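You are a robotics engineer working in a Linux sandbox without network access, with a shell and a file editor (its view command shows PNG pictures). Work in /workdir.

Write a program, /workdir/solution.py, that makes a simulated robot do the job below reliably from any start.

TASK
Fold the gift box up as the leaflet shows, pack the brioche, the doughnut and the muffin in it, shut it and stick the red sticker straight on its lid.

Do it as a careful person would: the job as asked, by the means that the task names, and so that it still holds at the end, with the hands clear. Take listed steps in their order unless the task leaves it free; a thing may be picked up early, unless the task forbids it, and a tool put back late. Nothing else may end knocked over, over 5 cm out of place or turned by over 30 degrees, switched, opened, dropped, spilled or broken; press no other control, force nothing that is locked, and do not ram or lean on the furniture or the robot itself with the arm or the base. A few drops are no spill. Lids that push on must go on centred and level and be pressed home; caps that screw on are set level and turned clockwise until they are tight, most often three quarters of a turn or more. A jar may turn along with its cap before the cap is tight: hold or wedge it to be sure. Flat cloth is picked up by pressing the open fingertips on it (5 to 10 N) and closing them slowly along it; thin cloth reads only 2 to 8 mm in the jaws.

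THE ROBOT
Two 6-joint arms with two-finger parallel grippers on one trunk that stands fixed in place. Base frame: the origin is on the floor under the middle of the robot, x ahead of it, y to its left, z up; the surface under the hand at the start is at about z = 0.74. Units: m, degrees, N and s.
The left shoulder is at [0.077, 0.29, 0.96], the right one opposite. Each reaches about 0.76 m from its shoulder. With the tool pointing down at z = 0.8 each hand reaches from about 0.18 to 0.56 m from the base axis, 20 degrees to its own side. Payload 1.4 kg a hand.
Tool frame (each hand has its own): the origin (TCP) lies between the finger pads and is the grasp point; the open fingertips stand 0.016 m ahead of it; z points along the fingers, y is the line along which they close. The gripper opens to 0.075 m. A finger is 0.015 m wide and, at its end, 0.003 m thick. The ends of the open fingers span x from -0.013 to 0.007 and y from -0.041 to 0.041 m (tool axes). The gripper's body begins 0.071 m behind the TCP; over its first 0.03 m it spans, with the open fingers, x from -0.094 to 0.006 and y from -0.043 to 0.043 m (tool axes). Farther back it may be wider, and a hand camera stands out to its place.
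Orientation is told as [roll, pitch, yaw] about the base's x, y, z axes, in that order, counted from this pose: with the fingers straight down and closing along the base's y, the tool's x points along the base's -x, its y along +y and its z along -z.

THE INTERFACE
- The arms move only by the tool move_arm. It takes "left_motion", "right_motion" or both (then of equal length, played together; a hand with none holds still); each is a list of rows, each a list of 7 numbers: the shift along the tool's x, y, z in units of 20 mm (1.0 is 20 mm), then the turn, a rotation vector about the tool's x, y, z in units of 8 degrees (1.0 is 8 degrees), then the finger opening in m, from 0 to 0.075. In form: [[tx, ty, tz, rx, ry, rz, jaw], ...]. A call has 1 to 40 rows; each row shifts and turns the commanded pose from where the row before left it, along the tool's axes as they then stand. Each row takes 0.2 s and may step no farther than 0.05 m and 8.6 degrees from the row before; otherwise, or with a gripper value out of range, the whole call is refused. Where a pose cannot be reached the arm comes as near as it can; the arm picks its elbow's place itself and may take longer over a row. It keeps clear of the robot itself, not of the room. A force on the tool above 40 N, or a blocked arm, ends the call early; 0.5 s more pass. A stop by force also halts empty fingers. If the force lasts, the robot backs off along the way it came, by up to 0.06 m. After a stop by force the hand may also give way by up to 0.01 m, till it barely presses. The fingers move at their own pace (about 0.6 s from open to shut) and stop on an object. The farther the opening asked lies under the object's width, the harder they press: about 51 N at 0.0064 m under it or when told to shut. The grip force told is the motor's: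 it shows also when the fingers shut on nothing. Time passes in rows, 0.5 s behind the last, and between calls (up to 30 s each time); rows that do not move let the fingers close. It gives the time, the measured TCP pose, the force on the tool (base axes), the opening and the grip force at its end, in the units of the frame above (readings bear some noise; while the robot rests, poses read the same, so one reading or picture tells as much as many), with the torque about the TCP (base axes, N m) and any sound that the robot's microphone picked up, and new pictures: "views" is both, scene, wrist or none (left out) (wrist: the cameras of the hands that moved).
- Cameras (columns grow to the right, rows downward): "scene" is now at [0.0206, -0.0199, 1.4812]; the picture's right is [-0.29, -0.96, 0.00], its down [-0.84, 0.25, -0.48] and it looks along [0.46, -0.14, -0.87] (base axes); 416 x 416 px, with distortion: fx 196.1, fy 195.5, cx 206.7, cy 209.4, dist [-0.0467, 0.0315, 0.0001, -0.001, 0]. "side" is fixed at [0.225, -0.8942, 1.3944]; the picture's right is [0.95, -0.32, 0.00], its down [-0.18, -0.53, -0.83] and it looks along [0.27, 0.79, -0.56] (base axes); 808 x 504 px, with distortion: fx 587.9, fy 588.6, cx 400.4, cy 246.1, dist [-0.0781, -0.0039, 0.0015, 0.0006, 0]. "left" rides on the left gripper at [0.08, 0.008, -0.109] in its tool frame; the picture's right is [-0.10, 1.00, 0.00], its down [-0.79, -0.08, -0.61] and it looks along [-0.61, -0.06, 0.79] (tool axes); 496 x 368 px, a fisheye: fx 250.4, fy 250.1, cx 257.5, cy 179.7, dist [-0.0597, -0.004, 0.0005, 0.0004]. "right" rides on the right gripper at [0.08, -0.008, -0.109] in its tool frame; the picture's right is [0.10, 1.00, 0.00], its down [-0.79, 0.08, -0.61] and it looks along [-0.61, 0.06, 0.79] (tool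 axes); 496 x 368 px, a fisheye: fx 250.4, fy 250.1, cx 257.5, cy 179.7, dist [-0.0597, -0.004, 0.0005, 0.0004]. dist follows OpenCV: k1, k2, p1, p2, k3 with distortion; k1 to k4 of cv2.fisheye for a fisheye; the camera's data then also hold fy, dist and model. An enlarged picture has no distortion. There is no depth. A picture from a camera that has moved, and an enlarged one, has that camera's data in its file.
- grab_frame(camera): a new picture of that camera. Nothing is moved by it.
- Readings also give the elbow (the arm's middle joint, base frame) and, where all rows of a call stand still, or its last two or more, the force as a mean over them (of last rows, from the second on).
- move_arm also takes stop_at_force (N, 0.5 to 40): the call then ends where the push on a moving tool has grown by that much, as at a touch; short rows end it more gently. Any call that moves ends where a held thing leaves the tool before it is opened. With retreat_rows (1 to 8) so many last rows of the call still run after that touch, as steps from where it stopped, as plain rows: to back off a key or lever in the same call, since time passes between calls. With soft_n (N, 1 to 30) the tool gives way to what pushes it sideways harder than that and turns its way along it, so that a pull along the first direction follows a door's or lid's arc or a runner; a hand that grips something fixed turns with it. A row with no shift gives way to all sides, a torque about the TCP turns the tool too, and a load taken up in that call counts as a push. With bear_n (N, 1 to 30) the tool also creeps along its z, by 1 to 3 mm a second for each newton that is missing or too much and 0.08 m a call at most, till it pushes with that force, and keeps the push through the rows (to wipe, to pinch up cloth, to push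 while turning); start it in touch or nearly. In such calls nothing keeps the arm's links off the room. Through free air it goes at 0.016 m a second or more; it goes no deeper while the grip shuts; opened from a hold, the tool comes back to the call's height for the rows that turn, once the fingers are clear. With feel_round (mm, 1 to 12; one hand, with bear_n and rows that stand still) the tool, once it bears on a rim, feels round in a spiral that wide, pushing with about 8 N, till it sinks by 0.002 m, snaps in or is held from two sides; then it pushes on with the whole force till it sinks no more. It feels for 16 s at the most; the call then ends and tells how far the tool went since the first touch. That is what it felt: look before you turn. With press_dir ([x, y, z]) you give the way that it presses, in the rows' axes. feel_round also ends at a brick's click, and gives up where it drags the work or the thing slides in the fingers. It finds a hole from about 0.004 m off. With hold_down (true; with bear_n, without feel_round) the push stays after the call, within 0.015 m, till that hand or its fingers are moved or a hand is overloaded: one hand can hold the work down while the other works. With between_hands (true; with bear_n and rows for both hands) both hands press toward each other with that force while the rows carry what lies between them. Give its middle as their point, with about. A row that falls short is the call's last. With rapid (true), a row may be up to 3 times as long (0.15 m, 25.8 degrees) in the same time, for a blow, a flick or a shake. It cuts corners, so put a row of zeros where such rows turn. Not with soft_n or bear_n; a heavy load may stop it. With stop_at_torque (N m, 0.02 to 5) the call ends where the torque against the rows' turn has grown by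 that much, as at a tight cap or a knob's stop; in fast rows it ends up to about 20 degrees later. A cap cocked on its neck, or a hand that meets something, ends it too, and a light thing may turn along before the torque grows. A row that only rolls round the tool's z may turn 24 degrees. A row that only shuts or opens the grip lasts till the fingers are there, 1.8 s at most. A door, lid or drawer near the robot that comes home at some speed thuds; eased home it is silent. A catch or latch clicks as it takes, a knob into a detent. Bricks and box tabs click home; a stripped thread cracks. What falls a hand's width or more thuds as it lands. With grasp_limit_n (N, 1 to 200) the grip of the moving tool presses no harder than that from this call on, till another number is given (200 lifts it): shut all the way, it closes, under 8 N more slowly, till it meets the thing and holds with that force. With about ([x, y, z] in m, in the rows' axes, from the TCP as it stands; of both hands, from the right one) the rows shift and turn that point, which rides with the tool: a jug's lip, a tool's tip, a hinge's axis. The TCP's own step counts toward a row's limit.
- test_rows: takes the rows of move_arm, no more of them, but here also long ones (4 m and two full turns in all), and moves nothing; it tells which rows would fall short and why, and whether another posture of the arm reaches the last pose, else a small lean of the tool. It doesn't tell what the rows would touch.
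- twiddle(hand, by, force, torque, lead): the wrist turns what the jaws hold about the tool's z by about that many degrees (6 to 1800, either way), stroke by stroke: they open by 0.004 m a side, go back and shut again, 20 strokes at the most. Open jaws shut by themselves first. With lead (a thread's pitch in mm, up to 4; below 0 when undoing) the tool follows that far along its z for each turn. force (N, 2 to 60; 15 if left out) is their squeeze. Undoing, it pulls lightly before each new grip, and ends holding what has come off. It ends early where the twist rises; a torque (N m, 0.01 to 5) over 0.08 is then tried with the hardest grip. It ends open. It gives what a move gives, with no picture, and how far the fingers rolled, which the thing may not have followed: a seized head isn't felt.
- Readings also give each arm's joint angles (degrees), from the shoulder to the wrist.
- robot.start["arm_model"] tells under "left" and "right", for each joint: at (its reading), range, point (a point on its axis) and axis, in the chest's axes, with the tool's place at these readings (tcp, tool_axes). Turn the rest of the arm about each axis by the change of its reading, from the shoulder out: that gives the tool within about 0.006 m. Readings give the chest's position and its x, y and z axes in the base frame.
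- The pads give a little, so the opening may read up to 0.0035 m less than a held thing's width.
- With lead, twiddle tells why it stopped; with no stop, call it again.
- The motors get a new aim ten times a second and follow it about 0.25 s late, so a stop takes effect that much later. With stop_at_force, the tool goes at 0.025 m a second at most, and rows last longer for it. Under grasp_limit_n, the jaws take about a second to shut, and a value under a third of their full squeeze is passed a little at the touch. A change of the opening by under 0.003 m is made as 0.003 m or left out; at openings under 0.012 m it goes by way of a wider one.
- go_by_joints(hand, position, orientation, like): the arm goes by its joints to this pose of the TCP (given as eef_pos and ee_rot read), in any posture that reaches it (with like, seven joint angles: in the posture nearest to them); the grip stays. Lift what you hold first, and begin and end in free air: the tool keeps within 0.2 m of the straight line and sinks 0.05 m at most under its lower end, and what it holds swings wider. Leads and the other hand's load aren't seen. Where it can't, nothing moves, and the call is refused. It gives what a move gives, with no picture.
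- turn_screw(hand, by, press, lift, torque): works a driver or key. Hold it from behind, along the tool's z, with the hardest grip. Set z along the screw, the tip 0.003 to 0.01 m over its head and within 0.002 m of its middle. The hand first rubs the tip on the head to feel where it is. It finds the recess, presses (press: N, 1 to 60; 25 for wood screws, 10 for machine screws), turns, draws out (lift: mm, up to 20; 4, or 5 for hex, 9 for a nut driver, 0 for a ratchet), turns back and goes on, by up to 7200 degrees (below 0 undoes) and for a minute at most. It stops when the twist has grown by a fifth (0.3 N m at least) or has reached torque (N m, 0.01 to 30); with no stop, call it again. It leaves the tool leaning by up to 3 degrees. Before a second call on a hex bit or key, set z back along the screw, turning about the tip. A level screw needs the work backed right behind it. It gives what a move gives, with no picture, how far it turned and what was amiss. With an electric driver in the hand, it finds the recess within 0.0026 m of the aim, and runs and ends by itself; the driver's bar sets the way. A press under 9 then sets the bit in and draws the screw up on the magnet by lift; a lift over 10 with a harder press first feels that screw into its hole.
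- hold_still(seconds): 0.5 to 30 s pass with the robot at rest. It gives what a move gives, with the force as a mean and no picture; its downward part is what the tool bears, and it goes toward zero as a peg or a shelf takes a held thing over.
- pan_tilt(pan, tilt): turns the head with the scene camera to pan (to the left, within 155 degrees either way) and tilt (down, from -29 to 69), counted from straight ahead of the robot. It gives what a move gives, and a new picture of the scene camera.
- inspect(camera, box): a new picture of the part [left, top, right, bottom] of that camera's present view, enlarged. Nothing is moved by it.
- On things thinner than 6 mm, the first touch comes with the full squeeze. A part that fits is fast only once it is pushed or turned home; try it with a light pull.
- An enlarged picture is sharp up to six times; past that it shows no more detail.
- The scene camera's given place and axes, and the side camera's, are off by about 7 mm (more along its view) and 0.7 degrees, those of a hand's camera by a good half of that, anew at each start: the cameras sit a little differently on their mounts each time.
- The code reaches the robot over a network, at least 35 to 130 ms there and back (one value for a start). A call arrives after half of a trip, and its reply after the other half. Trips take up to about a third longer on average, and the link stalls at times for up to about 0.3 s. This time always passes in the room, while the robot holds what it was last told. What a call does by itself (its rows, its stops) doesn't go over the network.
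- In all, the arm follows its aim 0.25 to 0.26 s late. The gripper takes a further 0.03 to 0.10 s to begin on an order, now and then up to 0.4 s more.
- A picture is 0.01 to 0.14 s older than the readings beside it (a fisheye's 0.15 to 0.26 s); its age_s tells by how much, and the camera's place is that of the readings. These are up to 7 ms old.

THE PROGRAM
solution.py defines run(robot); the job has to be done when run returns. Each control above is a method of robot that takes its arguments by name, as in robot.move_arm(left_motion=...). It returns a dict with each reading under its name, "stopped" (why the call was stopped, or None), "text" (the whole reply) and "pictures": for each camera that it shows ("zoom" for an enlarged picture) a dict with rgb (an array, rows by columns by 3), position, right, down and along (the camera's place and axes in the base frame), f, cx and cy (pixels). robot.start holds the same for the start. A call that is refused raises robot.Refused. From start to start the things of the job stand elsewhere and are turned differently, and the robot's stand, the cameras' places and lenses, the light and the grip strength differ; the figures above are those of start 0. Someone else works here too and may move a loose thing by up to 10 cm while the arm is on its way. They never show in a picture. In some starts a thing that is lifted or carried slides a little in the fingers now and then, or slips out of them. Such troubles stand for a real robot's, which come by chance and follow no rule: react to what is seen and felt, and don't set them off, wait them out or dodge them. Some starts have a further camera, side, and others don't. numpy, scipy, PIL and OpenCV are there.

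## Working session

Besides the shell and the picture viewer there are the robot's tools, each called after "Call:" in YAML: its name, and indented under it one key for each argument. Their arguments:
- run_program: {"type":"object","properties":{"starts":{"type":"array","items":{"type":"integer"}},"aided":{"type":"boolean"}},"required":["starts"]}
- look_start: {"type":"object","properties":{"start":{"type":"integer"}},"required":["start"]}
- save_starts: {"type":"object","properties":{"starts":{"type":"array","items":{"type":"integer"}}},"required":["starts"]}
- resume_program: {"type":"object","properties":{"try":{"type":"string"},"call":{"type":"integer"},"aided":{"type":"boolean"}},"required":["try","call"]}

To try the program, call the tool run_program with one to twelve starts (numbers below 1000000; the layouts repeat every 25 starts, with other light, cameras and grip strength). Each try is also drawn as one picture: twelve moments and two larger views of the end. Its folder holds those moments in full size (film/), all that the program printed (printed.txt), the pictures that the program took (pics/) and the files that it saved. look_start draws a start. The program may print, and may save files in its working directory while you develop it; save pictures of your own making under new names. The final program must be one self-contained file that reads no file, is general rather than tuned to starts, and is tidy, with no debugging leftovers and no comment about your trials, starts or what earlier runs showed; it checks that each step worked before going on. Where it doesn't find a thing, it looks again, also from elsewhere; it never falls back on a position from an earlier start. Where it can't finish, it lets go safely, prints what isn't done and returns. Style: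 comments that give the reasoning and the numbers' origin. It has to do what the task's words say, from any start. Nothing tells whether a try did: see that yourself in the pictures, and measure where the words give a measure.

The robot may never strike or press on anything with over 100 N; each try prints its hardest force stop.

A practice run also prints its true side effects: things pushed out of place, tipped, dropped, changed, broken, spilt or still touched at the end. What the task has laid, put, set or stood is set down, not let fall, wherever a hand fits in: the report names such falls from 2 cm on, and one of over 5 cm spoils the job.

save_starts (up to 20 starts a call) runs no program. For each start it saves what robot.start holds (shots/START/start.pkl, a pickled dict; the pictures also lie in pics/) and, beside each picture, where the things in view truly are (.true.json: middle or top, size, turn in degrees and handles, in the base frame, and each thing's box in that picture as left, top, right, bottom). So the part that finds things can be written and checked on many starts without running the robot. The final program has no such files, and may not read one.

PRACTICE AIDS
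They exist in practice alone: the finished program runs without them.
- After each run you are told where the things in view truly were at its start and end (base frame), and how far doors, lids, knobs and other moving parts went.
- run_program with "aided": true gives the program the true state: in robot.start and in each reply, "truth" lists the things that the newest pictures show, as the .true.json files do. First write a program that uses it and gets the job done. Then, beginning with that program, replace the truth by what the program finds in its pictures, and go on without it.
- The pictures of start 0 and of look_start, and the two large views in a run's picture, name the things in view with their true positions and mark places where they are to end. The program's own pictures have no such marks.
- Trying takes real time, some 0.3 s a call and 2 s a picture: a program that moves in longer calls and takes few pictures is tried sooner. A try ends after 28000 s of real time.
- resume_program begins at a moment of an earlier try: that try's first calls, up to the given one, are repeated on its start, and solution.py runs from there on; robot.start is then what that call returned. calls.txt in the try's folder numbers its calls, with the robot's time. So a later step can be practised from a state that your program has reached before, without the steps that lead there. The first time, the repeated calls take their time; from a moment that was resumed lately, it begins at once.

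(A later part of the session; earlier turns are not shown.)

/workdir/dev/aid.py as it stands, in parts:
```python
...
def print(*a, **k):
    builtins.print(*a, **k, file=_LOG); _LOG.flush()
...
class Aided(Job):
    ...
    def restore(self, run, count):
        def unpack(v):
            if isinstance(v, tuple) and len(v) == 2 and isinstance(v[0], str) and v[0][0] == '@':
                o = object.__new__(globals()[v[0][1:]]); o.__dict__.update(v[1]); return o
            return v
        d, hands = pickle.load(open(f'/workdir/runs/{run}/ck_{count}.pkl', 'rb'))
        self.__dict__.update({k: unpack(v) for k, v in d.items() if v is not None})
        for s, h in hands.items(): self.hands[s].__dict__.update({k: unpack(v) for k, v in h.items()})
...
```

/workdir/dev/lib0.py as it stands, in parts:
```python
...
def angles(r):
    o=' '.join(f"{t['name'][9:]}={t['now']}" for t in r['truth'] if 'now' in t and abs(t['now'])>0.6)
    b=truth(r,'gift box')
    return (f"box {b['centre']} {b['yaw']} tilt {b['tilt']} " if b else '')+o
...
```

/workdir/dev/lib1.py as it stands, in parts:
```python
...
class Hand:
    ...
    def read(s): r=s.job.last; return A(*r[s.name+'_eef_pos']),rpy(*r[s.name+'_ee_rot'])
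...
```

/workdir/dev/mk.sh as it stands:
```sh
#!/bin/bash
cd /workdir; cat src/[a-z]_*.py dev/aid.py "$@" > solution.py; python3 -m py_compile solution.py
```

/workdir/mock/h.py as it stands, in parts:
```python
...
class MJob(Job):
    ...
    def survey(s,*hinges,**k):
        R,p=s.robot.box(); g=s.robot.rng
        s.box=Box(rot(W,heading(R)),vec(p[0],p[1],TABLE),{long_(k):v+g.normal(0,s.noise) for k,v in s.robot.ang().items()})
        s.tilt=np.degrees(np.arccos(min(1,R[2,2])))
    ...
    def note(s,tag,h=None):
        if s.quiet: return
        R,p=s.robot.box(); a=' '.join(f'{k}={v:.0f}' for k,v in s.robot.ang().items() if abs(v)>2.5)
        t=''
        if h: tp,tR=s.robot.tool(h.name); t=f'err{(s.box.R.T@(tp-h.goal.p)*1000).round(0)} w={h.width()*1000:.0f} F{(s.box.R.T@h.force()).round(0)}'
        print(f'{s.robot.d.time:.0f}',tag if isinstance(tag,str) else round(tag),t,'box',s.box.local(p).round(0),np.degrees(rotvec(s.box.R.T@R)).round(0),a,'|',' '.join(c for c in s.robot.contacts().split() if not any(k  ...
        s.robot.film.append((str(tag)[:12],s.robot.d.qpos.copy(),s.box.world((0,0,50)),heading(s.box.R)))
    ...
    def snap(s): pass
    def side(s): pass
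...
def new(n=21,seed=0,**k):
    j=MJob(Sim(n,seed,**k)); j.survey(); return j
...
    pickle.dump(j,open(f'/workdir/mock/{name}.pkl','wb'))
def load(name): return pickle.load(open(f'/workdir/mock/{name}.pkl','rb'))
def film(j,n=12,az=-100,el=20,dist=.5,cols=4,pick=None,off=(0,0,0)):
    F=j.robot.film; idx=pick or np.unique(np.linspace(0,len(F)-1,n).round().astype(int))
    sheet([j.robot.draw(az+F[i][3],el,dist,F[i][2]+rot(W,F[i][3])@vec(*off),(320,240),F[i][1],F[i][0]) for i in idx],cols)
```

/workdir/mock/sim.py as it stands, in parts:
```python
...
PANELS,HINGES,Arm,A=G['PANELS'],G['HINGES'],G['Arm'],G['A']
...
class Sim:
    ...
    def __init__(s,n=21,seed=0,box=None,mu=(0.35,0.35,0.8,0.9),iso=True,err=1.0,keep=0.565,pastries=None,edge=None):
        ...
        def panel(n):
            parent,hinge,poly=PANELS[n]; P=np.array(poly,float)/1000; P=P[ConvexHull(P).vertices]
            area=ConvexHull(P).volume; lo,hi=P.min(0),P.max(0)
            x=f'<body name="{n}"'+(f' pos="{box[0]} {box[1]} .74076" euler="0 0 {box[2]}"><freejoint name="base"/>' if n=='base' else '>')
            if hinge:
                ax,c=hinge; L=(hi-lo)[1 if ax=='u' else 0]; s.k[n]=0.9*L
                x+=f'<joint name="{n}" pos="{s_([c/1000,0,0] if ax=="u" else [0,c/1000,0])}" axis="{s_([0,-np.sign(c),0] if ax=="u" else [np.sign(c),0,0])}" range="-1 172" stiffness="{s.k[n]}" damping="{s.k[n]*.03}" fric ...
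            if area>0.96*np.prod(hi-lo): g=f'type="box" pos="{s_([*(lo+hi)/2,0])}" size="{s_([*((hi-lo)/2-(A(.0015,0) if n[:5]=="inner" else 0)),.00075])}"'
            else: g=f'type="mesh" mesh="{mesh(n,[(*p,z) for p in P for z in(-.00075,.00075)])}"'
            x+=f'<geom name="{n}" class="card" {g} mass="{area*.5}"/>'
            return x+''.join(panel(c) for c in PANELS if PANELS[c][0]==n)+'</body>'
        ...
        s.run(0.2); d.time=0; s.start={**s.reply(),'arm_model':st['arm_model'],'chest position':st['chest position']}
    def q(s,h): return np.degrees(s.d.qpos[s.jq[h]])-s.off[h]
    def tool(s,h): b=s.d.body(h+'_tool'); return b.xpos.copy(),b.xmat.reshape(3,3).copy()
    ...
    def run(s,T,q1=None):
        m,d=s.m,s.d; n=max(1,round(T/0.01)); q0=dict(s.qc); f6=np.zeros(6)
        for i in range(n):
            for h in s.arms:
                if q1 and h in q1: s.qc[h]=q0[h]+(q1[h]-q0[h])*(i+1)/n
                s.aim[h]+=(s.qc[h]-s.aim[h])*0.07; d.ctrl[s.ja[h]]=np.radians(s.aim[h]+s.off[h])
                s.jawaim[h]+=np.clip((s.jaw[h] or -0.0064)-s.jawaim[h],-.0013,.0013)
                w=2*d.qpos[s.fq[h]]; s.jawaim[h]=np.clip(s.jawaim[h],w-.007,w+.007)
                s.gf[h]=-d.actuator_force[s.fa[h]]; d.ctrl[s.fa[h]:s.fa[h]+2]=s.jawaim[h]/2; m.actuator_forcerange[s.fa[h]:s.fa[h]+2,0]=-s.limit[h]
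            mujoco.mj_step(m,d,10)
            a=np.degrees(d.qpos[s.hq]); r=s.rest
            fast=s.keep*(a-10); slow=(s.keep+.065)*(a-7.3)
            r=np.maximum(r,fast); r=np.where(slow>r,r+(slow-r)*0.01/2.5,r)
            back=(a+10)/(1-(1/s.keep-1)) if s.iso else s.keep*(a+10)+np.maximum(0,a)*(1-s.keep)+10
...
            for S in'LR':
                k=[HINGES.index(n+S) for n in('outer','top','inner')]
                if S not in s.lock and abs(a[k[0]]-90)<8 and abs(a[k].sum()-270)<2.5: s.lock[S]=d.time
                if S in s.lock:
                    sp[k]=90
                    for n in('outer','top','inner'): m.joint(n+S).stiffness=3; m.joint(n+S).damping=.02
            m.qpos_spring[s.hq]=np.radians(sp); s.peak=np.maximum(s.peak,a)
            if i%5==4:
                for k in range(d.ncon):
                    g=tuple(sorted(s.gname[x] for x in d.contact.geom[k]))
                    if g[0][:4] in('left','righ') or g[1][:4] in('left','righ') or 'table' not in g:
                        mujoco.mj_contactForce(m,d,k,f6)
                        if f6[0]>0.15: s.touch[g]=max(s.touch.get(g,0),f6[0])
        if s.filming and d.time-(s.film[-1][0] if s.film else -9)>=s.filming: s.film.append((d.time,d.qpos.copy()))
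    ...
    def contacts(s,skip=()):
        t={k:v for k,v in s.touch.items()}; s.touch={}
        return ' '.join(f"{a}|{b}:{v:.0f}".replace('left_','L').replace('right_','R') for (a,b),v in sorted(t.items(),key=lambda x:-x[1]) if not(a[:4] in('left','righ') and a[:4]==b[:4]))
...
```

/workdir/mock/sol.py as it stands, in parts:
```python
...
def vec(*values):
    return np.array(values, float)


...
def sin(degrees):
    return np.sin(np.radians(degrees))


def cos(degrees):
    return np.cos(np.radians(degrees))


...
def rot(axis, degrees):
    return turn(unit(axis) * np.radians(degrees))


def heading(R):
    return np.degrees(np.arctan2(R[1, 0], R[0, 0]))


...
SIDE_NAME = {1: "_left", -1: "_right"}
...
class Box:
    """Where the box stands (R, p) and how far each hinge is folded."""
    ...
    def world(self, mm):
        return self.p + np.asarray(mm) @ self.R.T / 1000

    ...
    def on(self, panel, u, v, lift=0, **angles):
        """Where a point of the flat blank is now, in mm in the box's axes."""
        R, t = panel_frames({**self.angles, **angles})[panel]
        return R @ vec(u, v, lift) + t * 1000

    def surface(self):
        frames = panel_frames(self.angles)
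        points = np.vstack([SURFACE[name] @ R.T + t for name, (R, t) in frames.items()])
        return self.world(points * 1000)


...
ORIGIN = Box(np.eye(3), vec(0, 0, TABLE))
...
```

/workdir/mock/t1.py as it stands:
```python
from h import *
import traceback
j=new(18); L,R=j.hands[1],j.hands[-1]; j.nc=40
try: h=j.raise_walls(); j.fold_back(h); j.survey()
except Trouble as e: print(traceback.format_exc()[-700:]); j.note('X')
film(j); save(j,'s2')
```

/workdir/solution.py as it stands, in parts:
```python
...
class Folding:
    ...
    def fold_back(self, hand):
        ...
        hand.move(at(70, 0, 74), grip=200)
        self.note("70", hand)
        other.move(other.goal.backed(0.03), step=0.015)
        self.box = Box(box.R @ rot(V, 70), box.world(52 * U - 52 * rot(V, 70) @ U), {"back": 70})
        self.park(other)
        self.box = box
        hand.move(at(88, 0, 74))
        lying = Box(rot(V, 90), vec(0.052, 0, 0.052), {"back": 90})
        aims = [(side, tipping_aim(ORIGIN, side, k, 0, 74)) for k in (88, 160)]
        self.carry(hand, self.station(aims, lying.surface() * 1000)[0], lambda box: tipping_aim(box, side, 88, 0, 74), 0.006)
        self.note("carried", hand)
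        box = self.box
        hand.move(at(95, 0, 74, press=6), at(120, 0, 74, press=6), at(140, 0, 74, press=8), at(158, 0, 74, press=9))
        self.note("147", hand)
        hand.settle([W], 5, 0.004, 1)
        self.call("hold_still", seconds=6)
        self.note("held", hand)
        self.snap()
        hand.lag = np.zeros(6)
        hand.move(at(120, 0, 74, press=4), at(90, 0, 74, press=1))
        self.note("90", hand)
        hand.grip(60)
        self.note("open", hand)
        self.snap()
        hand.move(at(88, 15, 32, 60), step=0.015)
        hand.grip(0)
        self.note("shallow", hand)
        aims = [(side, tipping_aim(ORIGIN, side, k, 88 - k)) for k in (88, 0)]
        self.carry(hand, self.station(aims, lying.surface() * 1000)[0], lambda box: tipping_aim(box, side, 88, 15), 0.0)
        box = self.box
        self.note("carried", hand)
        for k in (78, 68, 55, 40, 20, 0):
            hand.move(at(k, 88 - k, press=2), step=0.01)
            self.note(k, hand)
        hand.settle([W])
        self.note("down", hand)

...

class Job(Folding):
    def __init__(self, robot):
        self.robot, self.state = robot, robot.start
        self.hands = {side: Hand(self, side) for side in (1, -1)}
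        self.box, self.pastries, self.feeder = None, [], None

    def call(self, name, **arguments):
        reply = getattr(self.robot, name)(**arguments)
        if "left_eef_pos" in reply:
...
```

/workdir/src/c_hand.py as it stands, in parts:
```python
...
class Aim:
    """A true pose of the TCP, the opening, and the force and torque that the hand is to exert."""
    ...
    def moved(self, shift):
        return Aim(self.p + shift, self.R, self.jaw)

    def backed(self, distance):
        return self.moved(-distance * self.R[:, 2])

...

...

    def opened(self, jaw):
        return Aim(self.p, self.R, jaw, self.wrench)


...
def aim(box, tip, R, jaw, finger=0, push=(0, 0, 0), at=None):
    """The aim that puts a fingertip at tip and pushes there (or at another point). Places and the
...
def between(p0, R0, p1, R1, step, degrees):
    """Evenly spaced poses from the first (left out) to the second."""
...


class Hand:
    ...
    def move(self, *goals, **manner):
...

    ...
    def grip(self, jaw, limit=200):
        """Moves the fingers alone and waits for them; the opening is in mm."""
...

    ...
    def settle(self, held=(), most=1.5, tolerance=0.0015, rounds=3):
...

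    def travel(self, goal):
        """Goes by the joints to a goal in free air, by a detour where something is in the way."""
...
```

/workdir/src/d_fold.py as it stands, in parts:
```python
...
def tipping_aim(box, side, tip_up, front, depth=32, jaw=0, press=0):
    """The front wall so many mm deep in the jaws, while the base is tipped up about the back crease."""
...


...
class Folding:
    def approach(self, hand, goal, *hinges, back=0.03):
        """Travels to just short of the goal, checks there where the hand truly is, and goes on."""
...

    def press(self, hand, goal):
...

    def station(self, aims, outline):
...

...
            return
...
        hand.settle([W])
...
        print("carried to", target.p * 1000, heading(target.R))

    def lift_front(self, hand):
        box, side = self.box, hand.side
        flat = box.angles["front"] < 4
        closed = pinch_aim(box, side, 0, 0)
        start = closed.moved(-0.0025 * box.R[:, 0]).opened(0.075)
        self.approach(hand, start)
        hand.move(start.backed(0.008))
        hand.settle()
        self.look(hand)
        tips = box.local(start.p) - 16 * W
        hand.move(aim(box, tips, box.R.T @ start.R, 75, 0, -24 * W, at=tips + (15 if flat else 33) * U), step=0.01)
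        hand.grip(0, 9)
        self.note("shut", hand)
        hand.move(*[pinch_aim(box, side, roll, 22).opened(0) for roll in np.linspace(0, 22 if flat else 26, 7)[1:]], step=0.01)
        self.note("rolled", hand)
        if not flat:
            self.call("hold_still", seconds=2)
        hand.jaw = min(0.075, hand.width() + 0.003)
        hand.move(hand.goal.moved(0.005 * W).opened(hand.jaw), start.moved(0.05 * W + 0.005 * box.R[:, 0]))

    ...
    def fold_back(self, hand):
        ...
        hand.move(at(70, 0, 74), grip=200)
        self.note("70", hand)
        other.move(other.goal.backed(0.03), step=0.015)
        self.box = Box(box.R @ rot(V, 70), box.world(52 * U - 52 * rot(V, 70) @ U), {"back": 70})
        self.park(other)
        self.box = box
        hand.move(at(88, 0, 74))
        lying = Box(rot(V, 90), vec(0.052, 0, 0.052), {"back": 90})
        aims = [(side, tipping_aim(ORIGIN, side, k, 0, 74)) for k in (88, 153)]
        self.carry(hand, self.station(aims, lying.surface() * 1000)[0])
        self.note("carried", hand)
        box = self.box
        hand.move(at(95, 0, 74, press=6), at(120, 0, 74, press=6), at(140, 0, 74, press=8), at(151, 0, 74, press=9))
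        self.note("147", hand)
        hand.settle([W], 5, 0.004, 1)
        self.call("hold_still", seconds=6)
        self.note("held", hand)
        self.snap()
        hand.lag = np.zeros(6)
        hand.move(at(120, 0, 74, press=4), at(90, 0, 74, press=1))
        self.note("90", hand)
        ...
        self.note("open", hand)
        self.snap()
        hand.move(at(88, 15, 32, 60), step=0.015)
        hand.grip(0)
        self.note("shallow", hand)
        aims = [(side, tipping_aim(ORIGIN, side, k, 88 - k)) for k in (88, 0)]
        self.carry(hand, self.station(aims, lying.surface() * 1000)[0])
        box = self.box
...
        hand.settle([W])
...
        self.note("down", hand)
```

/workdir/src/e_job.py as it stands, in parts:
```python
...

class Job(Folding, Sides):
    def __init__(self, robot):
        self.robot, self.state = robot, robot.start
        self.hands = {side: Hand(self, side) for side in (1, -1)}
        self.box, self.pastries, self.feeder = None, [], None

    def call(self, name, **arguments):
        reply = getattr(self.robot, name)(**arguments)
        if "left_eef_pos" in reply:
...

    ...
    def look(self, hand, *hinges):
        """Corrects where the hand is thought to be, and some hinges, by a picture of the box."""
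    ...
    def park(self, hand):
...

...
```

```bash
cd /workdir
python3 - <<'E'
s=open('/workdir/src/d_fold.py').read()
a=s.index("    def carry("); b=s.index("    def lift_front(")
s=s[:a]+'''    def carry(self, hand, target, lift=0.004):
        """Takes the box, which the hand holds, to another place."""
        box, held = self.box, hand.goal
        if np.allclose(target.p, box.p) and np.allclose(target.R, box.R):
            return
        places = [(box.p, box.R)] + between(box.p, box.R, target.p, target.R, 0.02, 5)
        hand.move(*[held.carried(box, Box(R, p + lift * W)) for p, R in places], held.carried(box, target))
        hand.settle([W])
        self.box = Box(target.R, target.p, box.angles)
        print("carried to", target.p * 1000, heading(target.R))

'''+s[b:]
s=s.replace(", lambda box: tipping_aim(box, side, 88, 0, 74), 0.006)",")").replace(", lambda box: tipping_aim(box, side, 88, 15), 0.0)",")")
s=s.replace("for k in (88, 160)]","for k in (88, 153)]").replace("at(158, 0, 74, press=9))","at(151, 0, 74, press=9))")
a=s.index('''        self.note("carried", hand)
        for k in (78'''); b=s.index('''        self.note("down", hand)''')
s=s[:a]+'''        hand.move(at(60, 30), at(30, 60), at(0, 88, press=3), step=0.02)
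        hand.settle([W])
        box.angles.update(front=88, back=70)
'''+s[b:]
open('/workdir/src/d_fold.py','w').write(s)
s=open('/workdir/src/c_hand.py').read()
s=s.replace('''    def opened(self''','''    def pushing(self, force):
        return Aim(self.p, self.R, self.jaw, np.r_[force, 0, 0, 0])

    def carried(self, box, moved_box):
        """The same hold on a box that has moved."""
        R = moved_box.R @ box.R.T
        return Aim(moved_box.p + R @ (self.p - box.p), R @ self.R, self.jaw)

    def opened(self''')
open('/workdir/src/c_hand.py','w').write(s)
s=open('/workdir/src/e_job.py').read()
s=s.replace("class Job(Folding)","class Job(Folding, Sides)")
open('/workdir/src/e_job.py','w').write(s)
E
cat > src/d_sides.py <<'E'


def leaning(side, outward, forward=0):
    """Tool axes with the jaws along the box's u and the camera inward; the hand leans out to its
    side, and toward the lid, by so many degrees."""
    return rot(V, forward) @ rot(U, -side * outward) @ tool(W, -side * U)


def hold_aim(box, side, front, jaw=0, press=0):
    """The upright front wall in the jaws, 30 mm deep, on the hand's own side."""
    R = rot(V, front - 90) @ rot(U, -side * 25) @ tool(W, side * U)
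    return aim(box, box.on("front", -78, 55 * side, front=front), R, jaw, 0, -press * W)


def front_push_aim(box, side, front, force=0):
    """Shut fingers on the outside of the front wall."""
    tip = box.on("front", -92, 45 * side, -4.5, front=front)
    return aim(box, tip, leaning(side, 15, -8), 0, 0, force * vec(sin(front), 0, cos(front)))


def ear_aim(box, side, wall, angle, off=5, force=0):
    """Shut fingers on the outside of an ear, 34 mm from its crease. At the back ear the hand leans
    out round the lid's wing, and then away from the lid."""
    name, end = f"{wall}_ear{SIDE_NAME[side]}", 1 if wall == "back" else -1
    height = np.interp(angle, (60, 145), (30, 20))
    tip, onward = (box.on(name, end * (52 + height), 147.5 * side, lift, **{name: angle}) for lift in (-off, 1 - off))
    if wall == "back":
        R = leaning(side, np.interp(angle, (40, 110), (38, 20)), np.interp(angle, (10, 100), (0, -23)))
    else:
        R = leaning(side, 22, np.interp(angle, (60, 145), (-12, 4)))
    return aim(box, tip, R, 0, 0, force * (onward - tip))


def flap_aim(box, side, v, z, lean, jaw=0, push=(0, 0, 0)):
    """The outer fingertip at a place beside the box, with the jaws across the side wall."""
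    R = rot(U, -side * lean) @ rot(V, -22) @ tool(W, V)
    return aim(box, (-10, v * side, z), R, jaw, side, vec(*push) * (1, side, 1))


class Sides:
    def set_front(self, hand):
        """Folds the front wall over as far as it goes, so that it springs back to upright."""
        box, side, other = self.box, hand.side, self.hands[-hand.side]
        self.press(other, aim(box, (18, -88 * side, 1.5), leaning(-side, 25, -8), 0, 0, -15 * W))
        hand.grip(40)
        hand.move(hand.goal.backed(0.055))
        box.angles["front"] = 55
        start = front_push_aim(box, side, 60).moved(-0.028 * box.R[:, 0])
        hand.travel(start.backed(0.04))
        self.look(hand, "front", "back")
        hand.move(start, *[front_push_aim(box, side, k, k / 30) for k in (85, 100, 115, 130, 140, 148)], step=0.012)
        hand.settle()
        self.call("hold_still", seconds=5)
        self.note("over", hand)
        hand.move(*[front_push_aim(box, side, k) for k in (130, 110, 90)], start.moved(0.008 * box.R[:, 0]), start.backed(0.04), step=0.015)
        box.angles["front"] = 85
        self.note("front set", hand)
        self.hold(hand)
        other.move(other.goal.backed(0.06))

    def hold(self, hand):
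        box, side = self.box, hand.side
        self.approach(hand, hold_aim(box, side, 87, 40), "front", back=0.045)
        hand.move(hold_aim(box, side, 87, 40))
        hand.settle()
        hand.grip(0)
        box.angles["front"] = 87
        self.note("holding", hand)

    def fold_ear(self, hand, wall):
        box, side = self.box, hand.side
        name = f"{wall}_ear{SIDE_NAME[side]}"
        start = ear_aim(box, side, wall, 0, 16)
        self.approach(hand, start, "back", back=0.04)
        start = ear_aim(box, side, wall, 0, 16)
        hand.move(start)
        hand.settle()
        goals = []
        for angle in np.linspace(10, 150, 11):
            # The push on the back ear first draws its wall upright and in the end leans it back.
            box.angles["back"] = np.interp(angle, (100, 150), (90, 80)) if wall == "back" else box.angles["back"]
            goals.append(ear_aim(box, side, wall, angle, force=0.5 + angle / 120))
        hand.move(*goals, step=0.012)
        hand.settle()
        self.call("hold_still", seconds=4)
        self.note(name, hand)
        hand.move(*[ear_aim(box, side, wall, angle) for angle in (130, 110, 90, 70)], step=0.015)
        hand.move(hand.goal.backed(0.05))
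        box.angles[name] = 88
        self.note("rest", hand)

    def roll_side(self, hand):
        box, side, holder = self.box, hand.side, self.hands[-hand.side]
        at = lambda *args, **more: flap_aim(box, side, *args, **more)
        held, pivot, R = holder.goal, box.world((0, -116 * side, 0)), rot(box.R[:, 0], 7 * side)
        self.approach(hand, at(255, 16, 50), back=0.02)
        holder.move(held.carried(box, Box(R @ box.R, pivot + R @ (box.p - pivot))))
        holder.settle([W], 3)
        hand.move(at(255, 14, 50))
        hand.settle()
        self.note("rolled", holder)
        hand.move(at(200, 14, 50), step=0.015)
        holder.lag = np.zeros(6)
        holder.move(held)
        self.note("under", hand)
        hand.move(at(180, 32, 50), at(160, 42, 50), at(140, 44, 50), at(120, 42, 50, push=(0, -1.5, 0)), step=0.012)
        hand.settle()
        self.note("up", hand)
        self.side()
        hand.move(at(120, 42, 50, 42, (0, -2, 0)), step=0.002)
        hand.move(*[at(119, 42, lean, 42, (0, -1.5, -1)) for lean in (38, 25, 12, 0)], degrees=4)
        hand.settle()
        self.note("over", hand)
        self.side()
        hand.move(at(118, 32, 0, 34), at(117, 24, 0, 22), at(117, 18, 0, 12), step=0.004)
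        self.note("low", hand)
        hand.grip(0)
        self.note("squeezed", hand)
        hand.grip(30)
        hand.move(hand.goal.moved(0.07 * W))
        self.note("rest", hand)
        box.angles.update({name + SIDE_NAME[side]: 90 for name in ("outer", "top", "inner", "front_ear", "back_ear")})

    def build_side(self, hand):
        side, holder = hand.side, self.hands[-hand.side]
        upright = Box(ORIGIN.R, ORIGIN.p, {**self.box.angles, "back": 85})
        aims = [(side, ear_aim(upright, side, wall, angle)) for wall in ("back", "front") for angle in (0, 80, 150)]
        aims += [(side, flap_aim(upright, side, *place)) for place in ((265, 25, 50), (120, 42, 50), (117, 18, 0))]
        aims += [(-side, hold_aim(upright, -side, 87))]
        self.park(hand)
        target, cost = self.station(aims, (upright.surface() - ORIGIN.p) * 1000)
        print("station", cost)
        self.carry(holder, target)
        holder.move(holder.goal.pushing(-8 * W))
        self.survey()
        for wall in ("back", "front"):
            self.fold_ear(hand, wall)
        self.check("ears")
        self.roll_side(hand)
E
python3 - <<'E'
s=open('/workdir/mock/sim.py').read()
s=s.replace('damping="{s.k[n]*.03}" armature="3e-5"','damping="{s.k[n]*.03}" frictionloss="{s.k[n]*.09}" solreffriction=".003 1" solimpfriction=".999 .9999 .001" armature="3e-5"')
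s=s.replace("s.rest=np.minimum(r,back); sp=s.rest.copy()","s.rest=np.minimum(r,np.maximum(a,0)+24); sp=np.maximum(s.rest-5,0)")
open('/workdir/mock/sim.py','w').write(s)
s=open('/workdir/mock/h.py').read()
s=s.replace("    def side(s): pass","    def side(s): pass\n    def check(s,tag): save(s,tag,False)").replace("def save(j,name): j.robot.film=[]; pickle","def save(j,name,clear=True):\n    if clear: j.robot.film=[]\n    pickle")
open('/workdir/mock/h.py','w').write(s)
E
cd mock; cat > t2.py <<'E'
from h import *
import traceback
j=load('s2'); L,R=j.hands[1],j.hands[-1]; j.nc=70; j.skip=('pad','table')
try:
    j.contacts=j.robot.contacts(); j.set_front(L); j.check('s3'); j.build_side(R); j.check('s4')
except Trouble as e: print(traceback.format_exc()[-400:]); j.note('X')
film(j,12,az=-160,el=25)
E
python3 t1.py | tail -2 | cut -c1-150; python3 t2.py | cut -c1-220
```

```text
carried to [360. -95. 740.] 29.999999999999996
131 down err[ -3.  16. -14.] w=-2 F[ 1. -2.  3.] box [18.  4. -0.] [ -0.  -0. -31.] front=15 | 
138 pressed err[ 1. -0.  3.] w=-2 F[-6. -2. 20.] box [ 0.  0. -0.] [0. 0. 0.] front=15 | base|Rfm0:18
ot.contacts(); j.set_front(L); j.check('s3'); j.build_side(R); j.check('s4')
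                                   ~~~~~~~~~~~^^^
  File "/workdir/mock/sol.py", line 935, in set_front
    hand.travel(start.backed(0.04))
    ~~~~~~~~~~~^^^^^^^^^^^^^^^^^^^^
  File "/workdir/mock/sol.py", line 591, in travel
    raise Trouble(f"the {self.name} hand cannot reach")
sol.Trouble: the left hand cannot reach

140 X  box [ 2.  1. -0.] [ 0.  0. -1.] front=14 | base|Rfm0:21 front|Lfp0:2
```

```bash
cd /workdir && sed -i 's/return aim(box, tip, leaning(side, 15, -8), 0, 0, force/return aim(box, tip, rot(V, -5) @ rot(U, -side * 20) @ tool(W, side * U), 0, 0, force/' src/d_sides.py && cd mock && python3 - <<'E'
s=open('sim.py').read()
s=s.replace("    def q(s,h):","""    def set(s,**a):
        for n,v in a.items(): k=HINGES.index(n); s.d.qpos[s.hq[k]]=np.radians(v); s.rest[k]=v; s.m.qpos_spring[s.hq[k]]=np.radians(max(0,v-5))
        s.run(.3)
    def q(s,h):""")
open('sim.py','w').write(s)
E
cat > t1.py <<'E'
from h import *
j=new(18,box=(.36,-.1,30)); L,R=j.hands[1],j.hands[-1]; j.robot.set(front=60,back=75); j.survey(); j.park(R)
j.approach(L,tipping_aim(j.box,1,0,62,jaw=40),back=.05); L.move(tipping_aim(j.box,1,0,62,jaw=40)); L.grip(0); L.move(tipping_aim(j.box,1,0,88,press=3)); L.settle([W]); j.note('held',L); j.survey(); save(j,'s2')
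E
python3 t1.py | tail -2 | cut -c1-150; python3 t2.py | cut -c1-220
```

```text
138 pressed err[ 1. -0.  3.] w=-2 F[-6. -2. 20.] box [ 0.  0. -0.] [0. 0. 0.] front=15 | base|Rfm0:18
153 over err[ 7.  2. -0.] w=-2 F[-0.  2. -2.] box [ 2.  1. -0.] [ 0.  0. -1.] front=15 | base|Rfm0:21 front|Lfp0:2
155 front set err[-1. -9. 10.] w=-2 F[ 4. -4. -0.] box [ 2.  1. -0.] [ 0.  0. -1.] front=15 | base|Rfm0:17
159 holding err[3. 0. 0.] w=-2 F[-3.  5.  1.] box [ 2.  1. -0.] [ 0.  0. -1.] front=15 | base|Rfm0:17
station 0.512860321698438
183 back_ear_right err[2. 1. 5.] w=-2 F[-1.  1. -3.] box [-1.  3.  0.] [-0. -0. -0.] front=16 | base|Rfm0:16 feeder|Rbody:5
186 rest err[-7. -0. -3.] w=-2 F[-1.  2. -3.] box [-1.  3. -0.] [ 0. -0. -0.] front=16 | 
199 front_ear_right err[-2.  3. -0.] w=-2 F[-1.  1. -3.] box [15. 16.  1.] [-0. -1. -2.] front=8 | fearR|Rfm0:14 fearR|Rfp0:3 front|Lfm0:2
201 rest err[3. 3. 1.] w=-2 F[ 1.  3. -4.] box [15. 16.  1.] [-0. -1. -2.] front=8 | front|Lfm0:1
208 rolled err[ 3. -1. -1.] w=-2 F[ 3. -5. -1.] box [15. 16.  0.] [-0. -0. -2.] front=13 | front|Lfm0:2
210 under err[ 0. 19.  4.] w=-2 F[ 3. -5. -3.] box [14. 17.  0.] [-0. -0. -2.] front=11 | front|Lfm0:2
215 up err[ 0. 17.  2.] w=-2 F[2. 1. 1.] box [14. 17.  0.] [-0. -0. -2.] front=11 | front|Lfm0:1
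224 over err[-0. 17.  1.] w=42 F[-4. -3.  1.] box [14. 18.  0.] [-0. -0. -2.] front=11 | front|Lfm0:1
226 low err[ 2. 12.  5.] w=12 F[0. 2. 3.] box [14. 18.  0.] [-0. -0. -2.] front=11 | front|Lfm0:1
227 squeezed err[ 2. 12.  4.] w=-2 F[0. 2. 3.] box [14. 18.  0.] [-0. -0. -2.] front=11 | front|Lfm0:1
230 rest err[-2. 10. -5.] w=30 F[-1.  1. -3.] box [14. 18.  0.] [-0. -0. -2.] front=11 | front|Lfm0:1Traceback (most recent call last):
  File "/workdir/mock/t1.py", line 3, in <module>
    j.approach(L,tipping_aim(j.box,1,0,62,jaw=40),back=.05); L.move(tipping_aim(j.box,1,0,62,jaw=40)); L.grip(0); L.move(tipping_aim(j.box,1,0,88,press=3)); L.settle([W]); j.note('held',L); j.survey(); save(j,'s2')
    ~~~~~~~~~~^^^^^^^^^^^^^^^^^^^^^^^^^^^^^^^^^^^^^^^^^^^^^
  File "/workdir/mock/sol.py", line 720, in approach
    hand.travel(goal.backed(back))
    ~~~~~~~~~~~^^^^^^^^^^^^^^^^^^^
  File "/workdir/mock/sol.py", line 625, in travel
    self.move(*goals, goal, step=0.048, degrees=8.4)
    ~~~~~~~~~^^^^^^^^^^^^^^^^^^^^^^^^^^^^^^^^^^^^^^^
  File "/workdir/mock/sol.py", line 555, in move
    self.job.move({self: goals}, **manner)
    ~~~~~~~~~~~~~^^^^^^^^^^^^^^^^^^^^^^^^^
  File "/workdir/mock/sol.py", line 1066, in move
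    raise Trouble(f"an arm stopped: {reply['stopped'] or 'out of reach'}")
sol.Trouble: an arm stopped: left: force passed its limit at 58 N
```

```bash
cd /workdir/mock && sed -i 's/box=(.36,-.1,30)/box=(.37,-.09,26)/; s/front=60,/front=72,/; s/0,62,jaw/0,75,jaw/g' t1.py && python3 t1.py 2>&1 | tail -1 | cut -c1-150 | grep held && python3 t2.py | cut -c1-200
```

```text
9 held err[-0.  1. -1.] w=1 F[-1.  3.  4.] box [ 0. -3.  0.] [-0.  0.  0.] front=88 back=70 | 
16 pressed err[-6. -2.  3.] w=-2 F[ 1. -1. 19.] box [-5.  0. -0.] [ 0.  0. -0.] front=89 back=70 | base|Rfm0:17
32 over err[-2.  3. -3.] w=-2 F[-2.  6.  9.] box [ 3.  1. -0.] [ 0.  0. -3.] front=143 back=70 | base|Rfm0:17 front|Lfp0:8 front|Lfp1:2
35 front set err[-10.  -7. -12.] w=-2 F[ 1. -6. -1.] box [ 3.  1. -0.] [ 0.  0. -3.] front=85 back=70 | base|Rfm0:17 front|Lfp0:7 front|Lfp1:1
40 holding err[ 7.  5. -0.] w=1 F[-2.  5.  1.] box [ 3.  1. -0.] [ 0.  0. -3.] front=87 back=70 | base|Rfm0:17
station 5.0523563087311505
carried to [350. -95. 740.] 7.499999999999999
65 back_ear_right err[ 0. -0.  3.] w=-2 F[-4.  1.  3.] box [-0.  6. -0.] [-0. -0.  1.] front=88 back=64 bearR=134 | base|Rfm0:17 bearR|Rfp0:2 bearR|Rfm0:2 bearR|Rfm1:2
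68 rest err[-8.  0. -9.] w=-2 F[-1.  2. -3.] box [-1.  6. -0.] [-0. -0.  1.] front=88 back=66 bearR=79 | bearR|Rfp0:2
80 front_ear_right err[-1.  5. -0.] w=-2 F[-2. -2. -0.] box [-5.  9. -0.] [-0. -0.  1.] front=89 back=67 fearR=142 bearR=79 | front|Lfp1:32 front|Lfm1:25 front|Lfm0:12 fearR|Rfm0:4 fearR|Rfp0:2
82 rest err[ 8.  7. -1.] w=-2 F[-0.  2. -4.] box [-4.  9.  0.] [0. 0. 1.] front=88 back=67 fearR=85 bearR=79 | fearR|Rfm0:2
89 rolled err[ 6.  5. -0.] w=1 F[ 1. -3.  0.] box [ 0. -1. 20.] [-7.  1. -0.] front=87 back=67 topL=4 fearR=85 bearR=79 | bearL|outerL:7 front|Lfm2:5 front|Lfp0:1
91 under err[-4.  9. -5.] w=-2 F[ 2. -5. -2.] box [-4.  6.  0.] [ 0. -0.  0.] front=89 back=67 topL=4 fearR=85 bearR=79 outerR=14 topR=10 innerR=10 | innerR|Rfp2:3 bearL|outerL:2 fearL|outerL:1 innerR
94 up err[-3.  8. -1.] w=-2 F[ 3. -8. -1.] box [-3.  8. -0.] [-0. -0.  1.] front=88 back=67 topL=4 fearR=90 bearR=90 outerR=90 topR=3 innerR=3 | outerR|Rfp0:3 innerR|Rfp0:2 Rfp0|topR:1 innerR|Rfp2:1 f
102 over err[  5. -14.   8.] w=41 F[ -2. -13.  19.] box [-1. 30. -0.] [ 0. -0.  3.] front=88 back=70 topL=4 fearR=90 bearR=92 outerR=91 topR=19 | fearR|outerR:11 outerR|Rfp0:10 Rfp0|topR:7 innerR|Rfp0
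105 low err[ 9. 10. 17.] w=11 F[-3. -4. 28.] box [-1. 30. -0.] [ 0. -0.  3.] front=88 back=70 topL=4 fearR=90 bearR=92 outerR=91 topR=16 innerR=9 | innerR|Rbody:16 Rfp1|topR:13 fearR|outerR:13 outerR|
106 squeezed err[ 5. 12. -0.] w=-2 F[ 2. -3.  8.] box [-2. 30. -0.] [ 0. -0.  3.] front=88 back=70 topL=4 fearR=90 bearR=92 outerR=91 topR=21 innerR=20 | Rfp1|topR:13 fearR|outerR:9 Rfp2|topR:6 innerR
108 rest err[-12.   7. -19.] w=30 F[ 0. -3. -4.] box [-6. 28. -0.] [-0. -0.  2.] front=89 back=69 topL=3 fearR=89 bearR=89 outerR=90 topR=12 innerR=4 | fearR|outerR:9 Rfp2|topR:7 outerR|Rfp2:5 bearR|t
```

```bash
cd /workdir && python3 - <<'E'
s=open('/workdir/src/d_sides.py').read()
a=s.index("        hand.move(at(180, 32, 50)"); b=s.index('        self.note("over", hand)\n        self.side()')
s=s[:a]+'''        hand.move(at(180, 34, 50), at(174, 38, 50, 48), at(151, 42, 52, 48), step=0.008)
        self.note("up", hand)
        hand.move(at(120, 42, 52, 48, (0, -2, 0)), step=0.008)
        self.note("in", hand)
        self.side()
        hand.move(*[at(119, 42, lean, 40 + lean / 6, (0, -1.5, -1)) for lean in (38, 25, 12, 0)], degrees=4)
        hand.settle()
'''+s[b:]
s=s.replace("pushing(-8 * W)","pushing(-12 * W)").replace("        holder.move(held)\n","        holder.move(held.pushing(-12 * W))\n")
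s=s.replace('''        self.note(name, hand)
''','''        self.note(name, hand)
        hand.lag = np.zeros(6)
''').replace('''        self.note("over", hand)
        hand.move(*[front''','''        self.note("over", hand)
        hand.lag = np.zeros(6)
        hand.move(*[front''')
open('/workdir/src/d_sides.py','w').write(s)
E
cat > dev/e19.py <<'E'
def experiment(j, L, R):
    j.restore('028_start18', 172); j.survey()
    j.set_front(L); j.snap(); j.check('front')
    j.build_side(R); j.side(); j.snap(); j.note('end')
E
dev/mk.sh dev/e19.py; cd mock; cat > t3.py <<'E'
from h import *
import traceback
j=load('ears'); L,R=j.hands[1],j.hands[-1]; j.nc=70; j.skip=('pad','table'); j.robot.film=[]
try: j.roll_side(R); j.check('s4')
except Trouble as e: print(traceback.format_exc()[-400:]); j.note('X')
film(j,8,az=-175,el=10)
E
python3 t3.py | cut -c1-220
```

```text
89 rolled err[ 6.  5. -0.] w=1 F[ 1. -3.  0.] box [ 0. -1. 20.] [-7.  1. -0.] front=87 back=67 topL=4 fearR=85 bearR=79 | bearL|outerL:7 front|Lfm2:5 front|Lfp0:1
91 under err[-4.  9. -5.] w=-2 F[ 2. -5. -2.] box [-4.  6. -0.] [ 0. -0.  0.] front=89 back=67 topL=4 fearR=85 bearR=79 outerR=14 topR=10 innerR=10 | innerR|Rfp2:3 bearL|outerL:2 fearL|outerL:1 innerR|Rfp3:1
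94 up err[-4.  5. -7.] w=48 F[ 3. -6. -2.] box [-2.  7. -0.] [-0. -0.  1.] front=88 back=67 topL=4 fearR=88 bearR=86 outerR=84 topR=10 innerR=7 | innerR|Rfp0:2 innerR|Rfp2:1 fearR|outerR:1 bearR|outerR:0
96 in err[-6. 10. -1.] w=48 F[ 3. -7. -2.] box [-2.  8. -0.] [-0. -0.  1.] front=88 back=67 topL=4 fearR=90 bearR=92 outerR=90 topR=32 innerR=25 | bearR|topR:3 innerR|Rfp0:2 fearR|outerR:2 bearR|outerR:0
102 over err[-4. 10. -3.] w=40 F[-5. -1.  1.] box [-3. 10.  0.] [ 0. -0.  1.] front=88 back=66 topL=3 fearR=89 bearR=89 outerR=88 topR=51 innerR=74 | bearR|innerR:9 bearR|topR:7 fearR|outerR:2
104 low err[ 1. 10.  9.] w=13 F[-3.  2. 13.] box [-3. 10. -0.] [ 0. -0.  1.] front=88 back=66 topL=3 fearR=89 bearR=89 outerR=89 topR=47 innerR=122 | bearR|topR:88 bearR|innerR:64 fearR|innerR:10 bearR|outerR:7 fearR|outTraceback (most recent call last):
  File "/workdir/mock/t3.py", line 4, in <module>
    try: j.roll_side(R); j.check('s4')
         ~~~~~~~~~~~^^^
  File "/workdir/mock/sol.py", line 1005, in roll_side
    hand.grip(0)
    ~~~~~~~~~^^^
  File "/workdir/mock/sol.py", line 566, in grip
    self.job.call("move_arm", grasp_limit_n=limit, **{self.name + "_motion": [[0] * 6 + [self.jaw]]})
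    ~~~~~~~~~~~~~^^^^^^^^^^^^^^^^^^^^^^^^^^^^^^^^^^^^^^^^^^^^^^^^^^^^^^^^^^^^^^^^^^^^^^^^^^^^^^^^^^^^
  File "/workdir/mock/sol.py", line 1039, in call
    reply = getattr(self.robot, name)(**arguments)
  File "/workdir/mock/sim.py", line 150, in move_arm
    s.run(T,q1)
    ~~~~~^^^^^^
  File "/workdir/mock/sim.py", line 100, in run
    if q1 and h in q1: s.qc[h]=q0[h]+(q1[h]-q0[h])*(i+1)/n
                                     ~~~~~~~~~~~~~~~~~~~^~
TypeError: ufunc 'divide' not supported for the input types, and the inputs could not be safely coerced to any supported types according to the casting rule ''safe''
```

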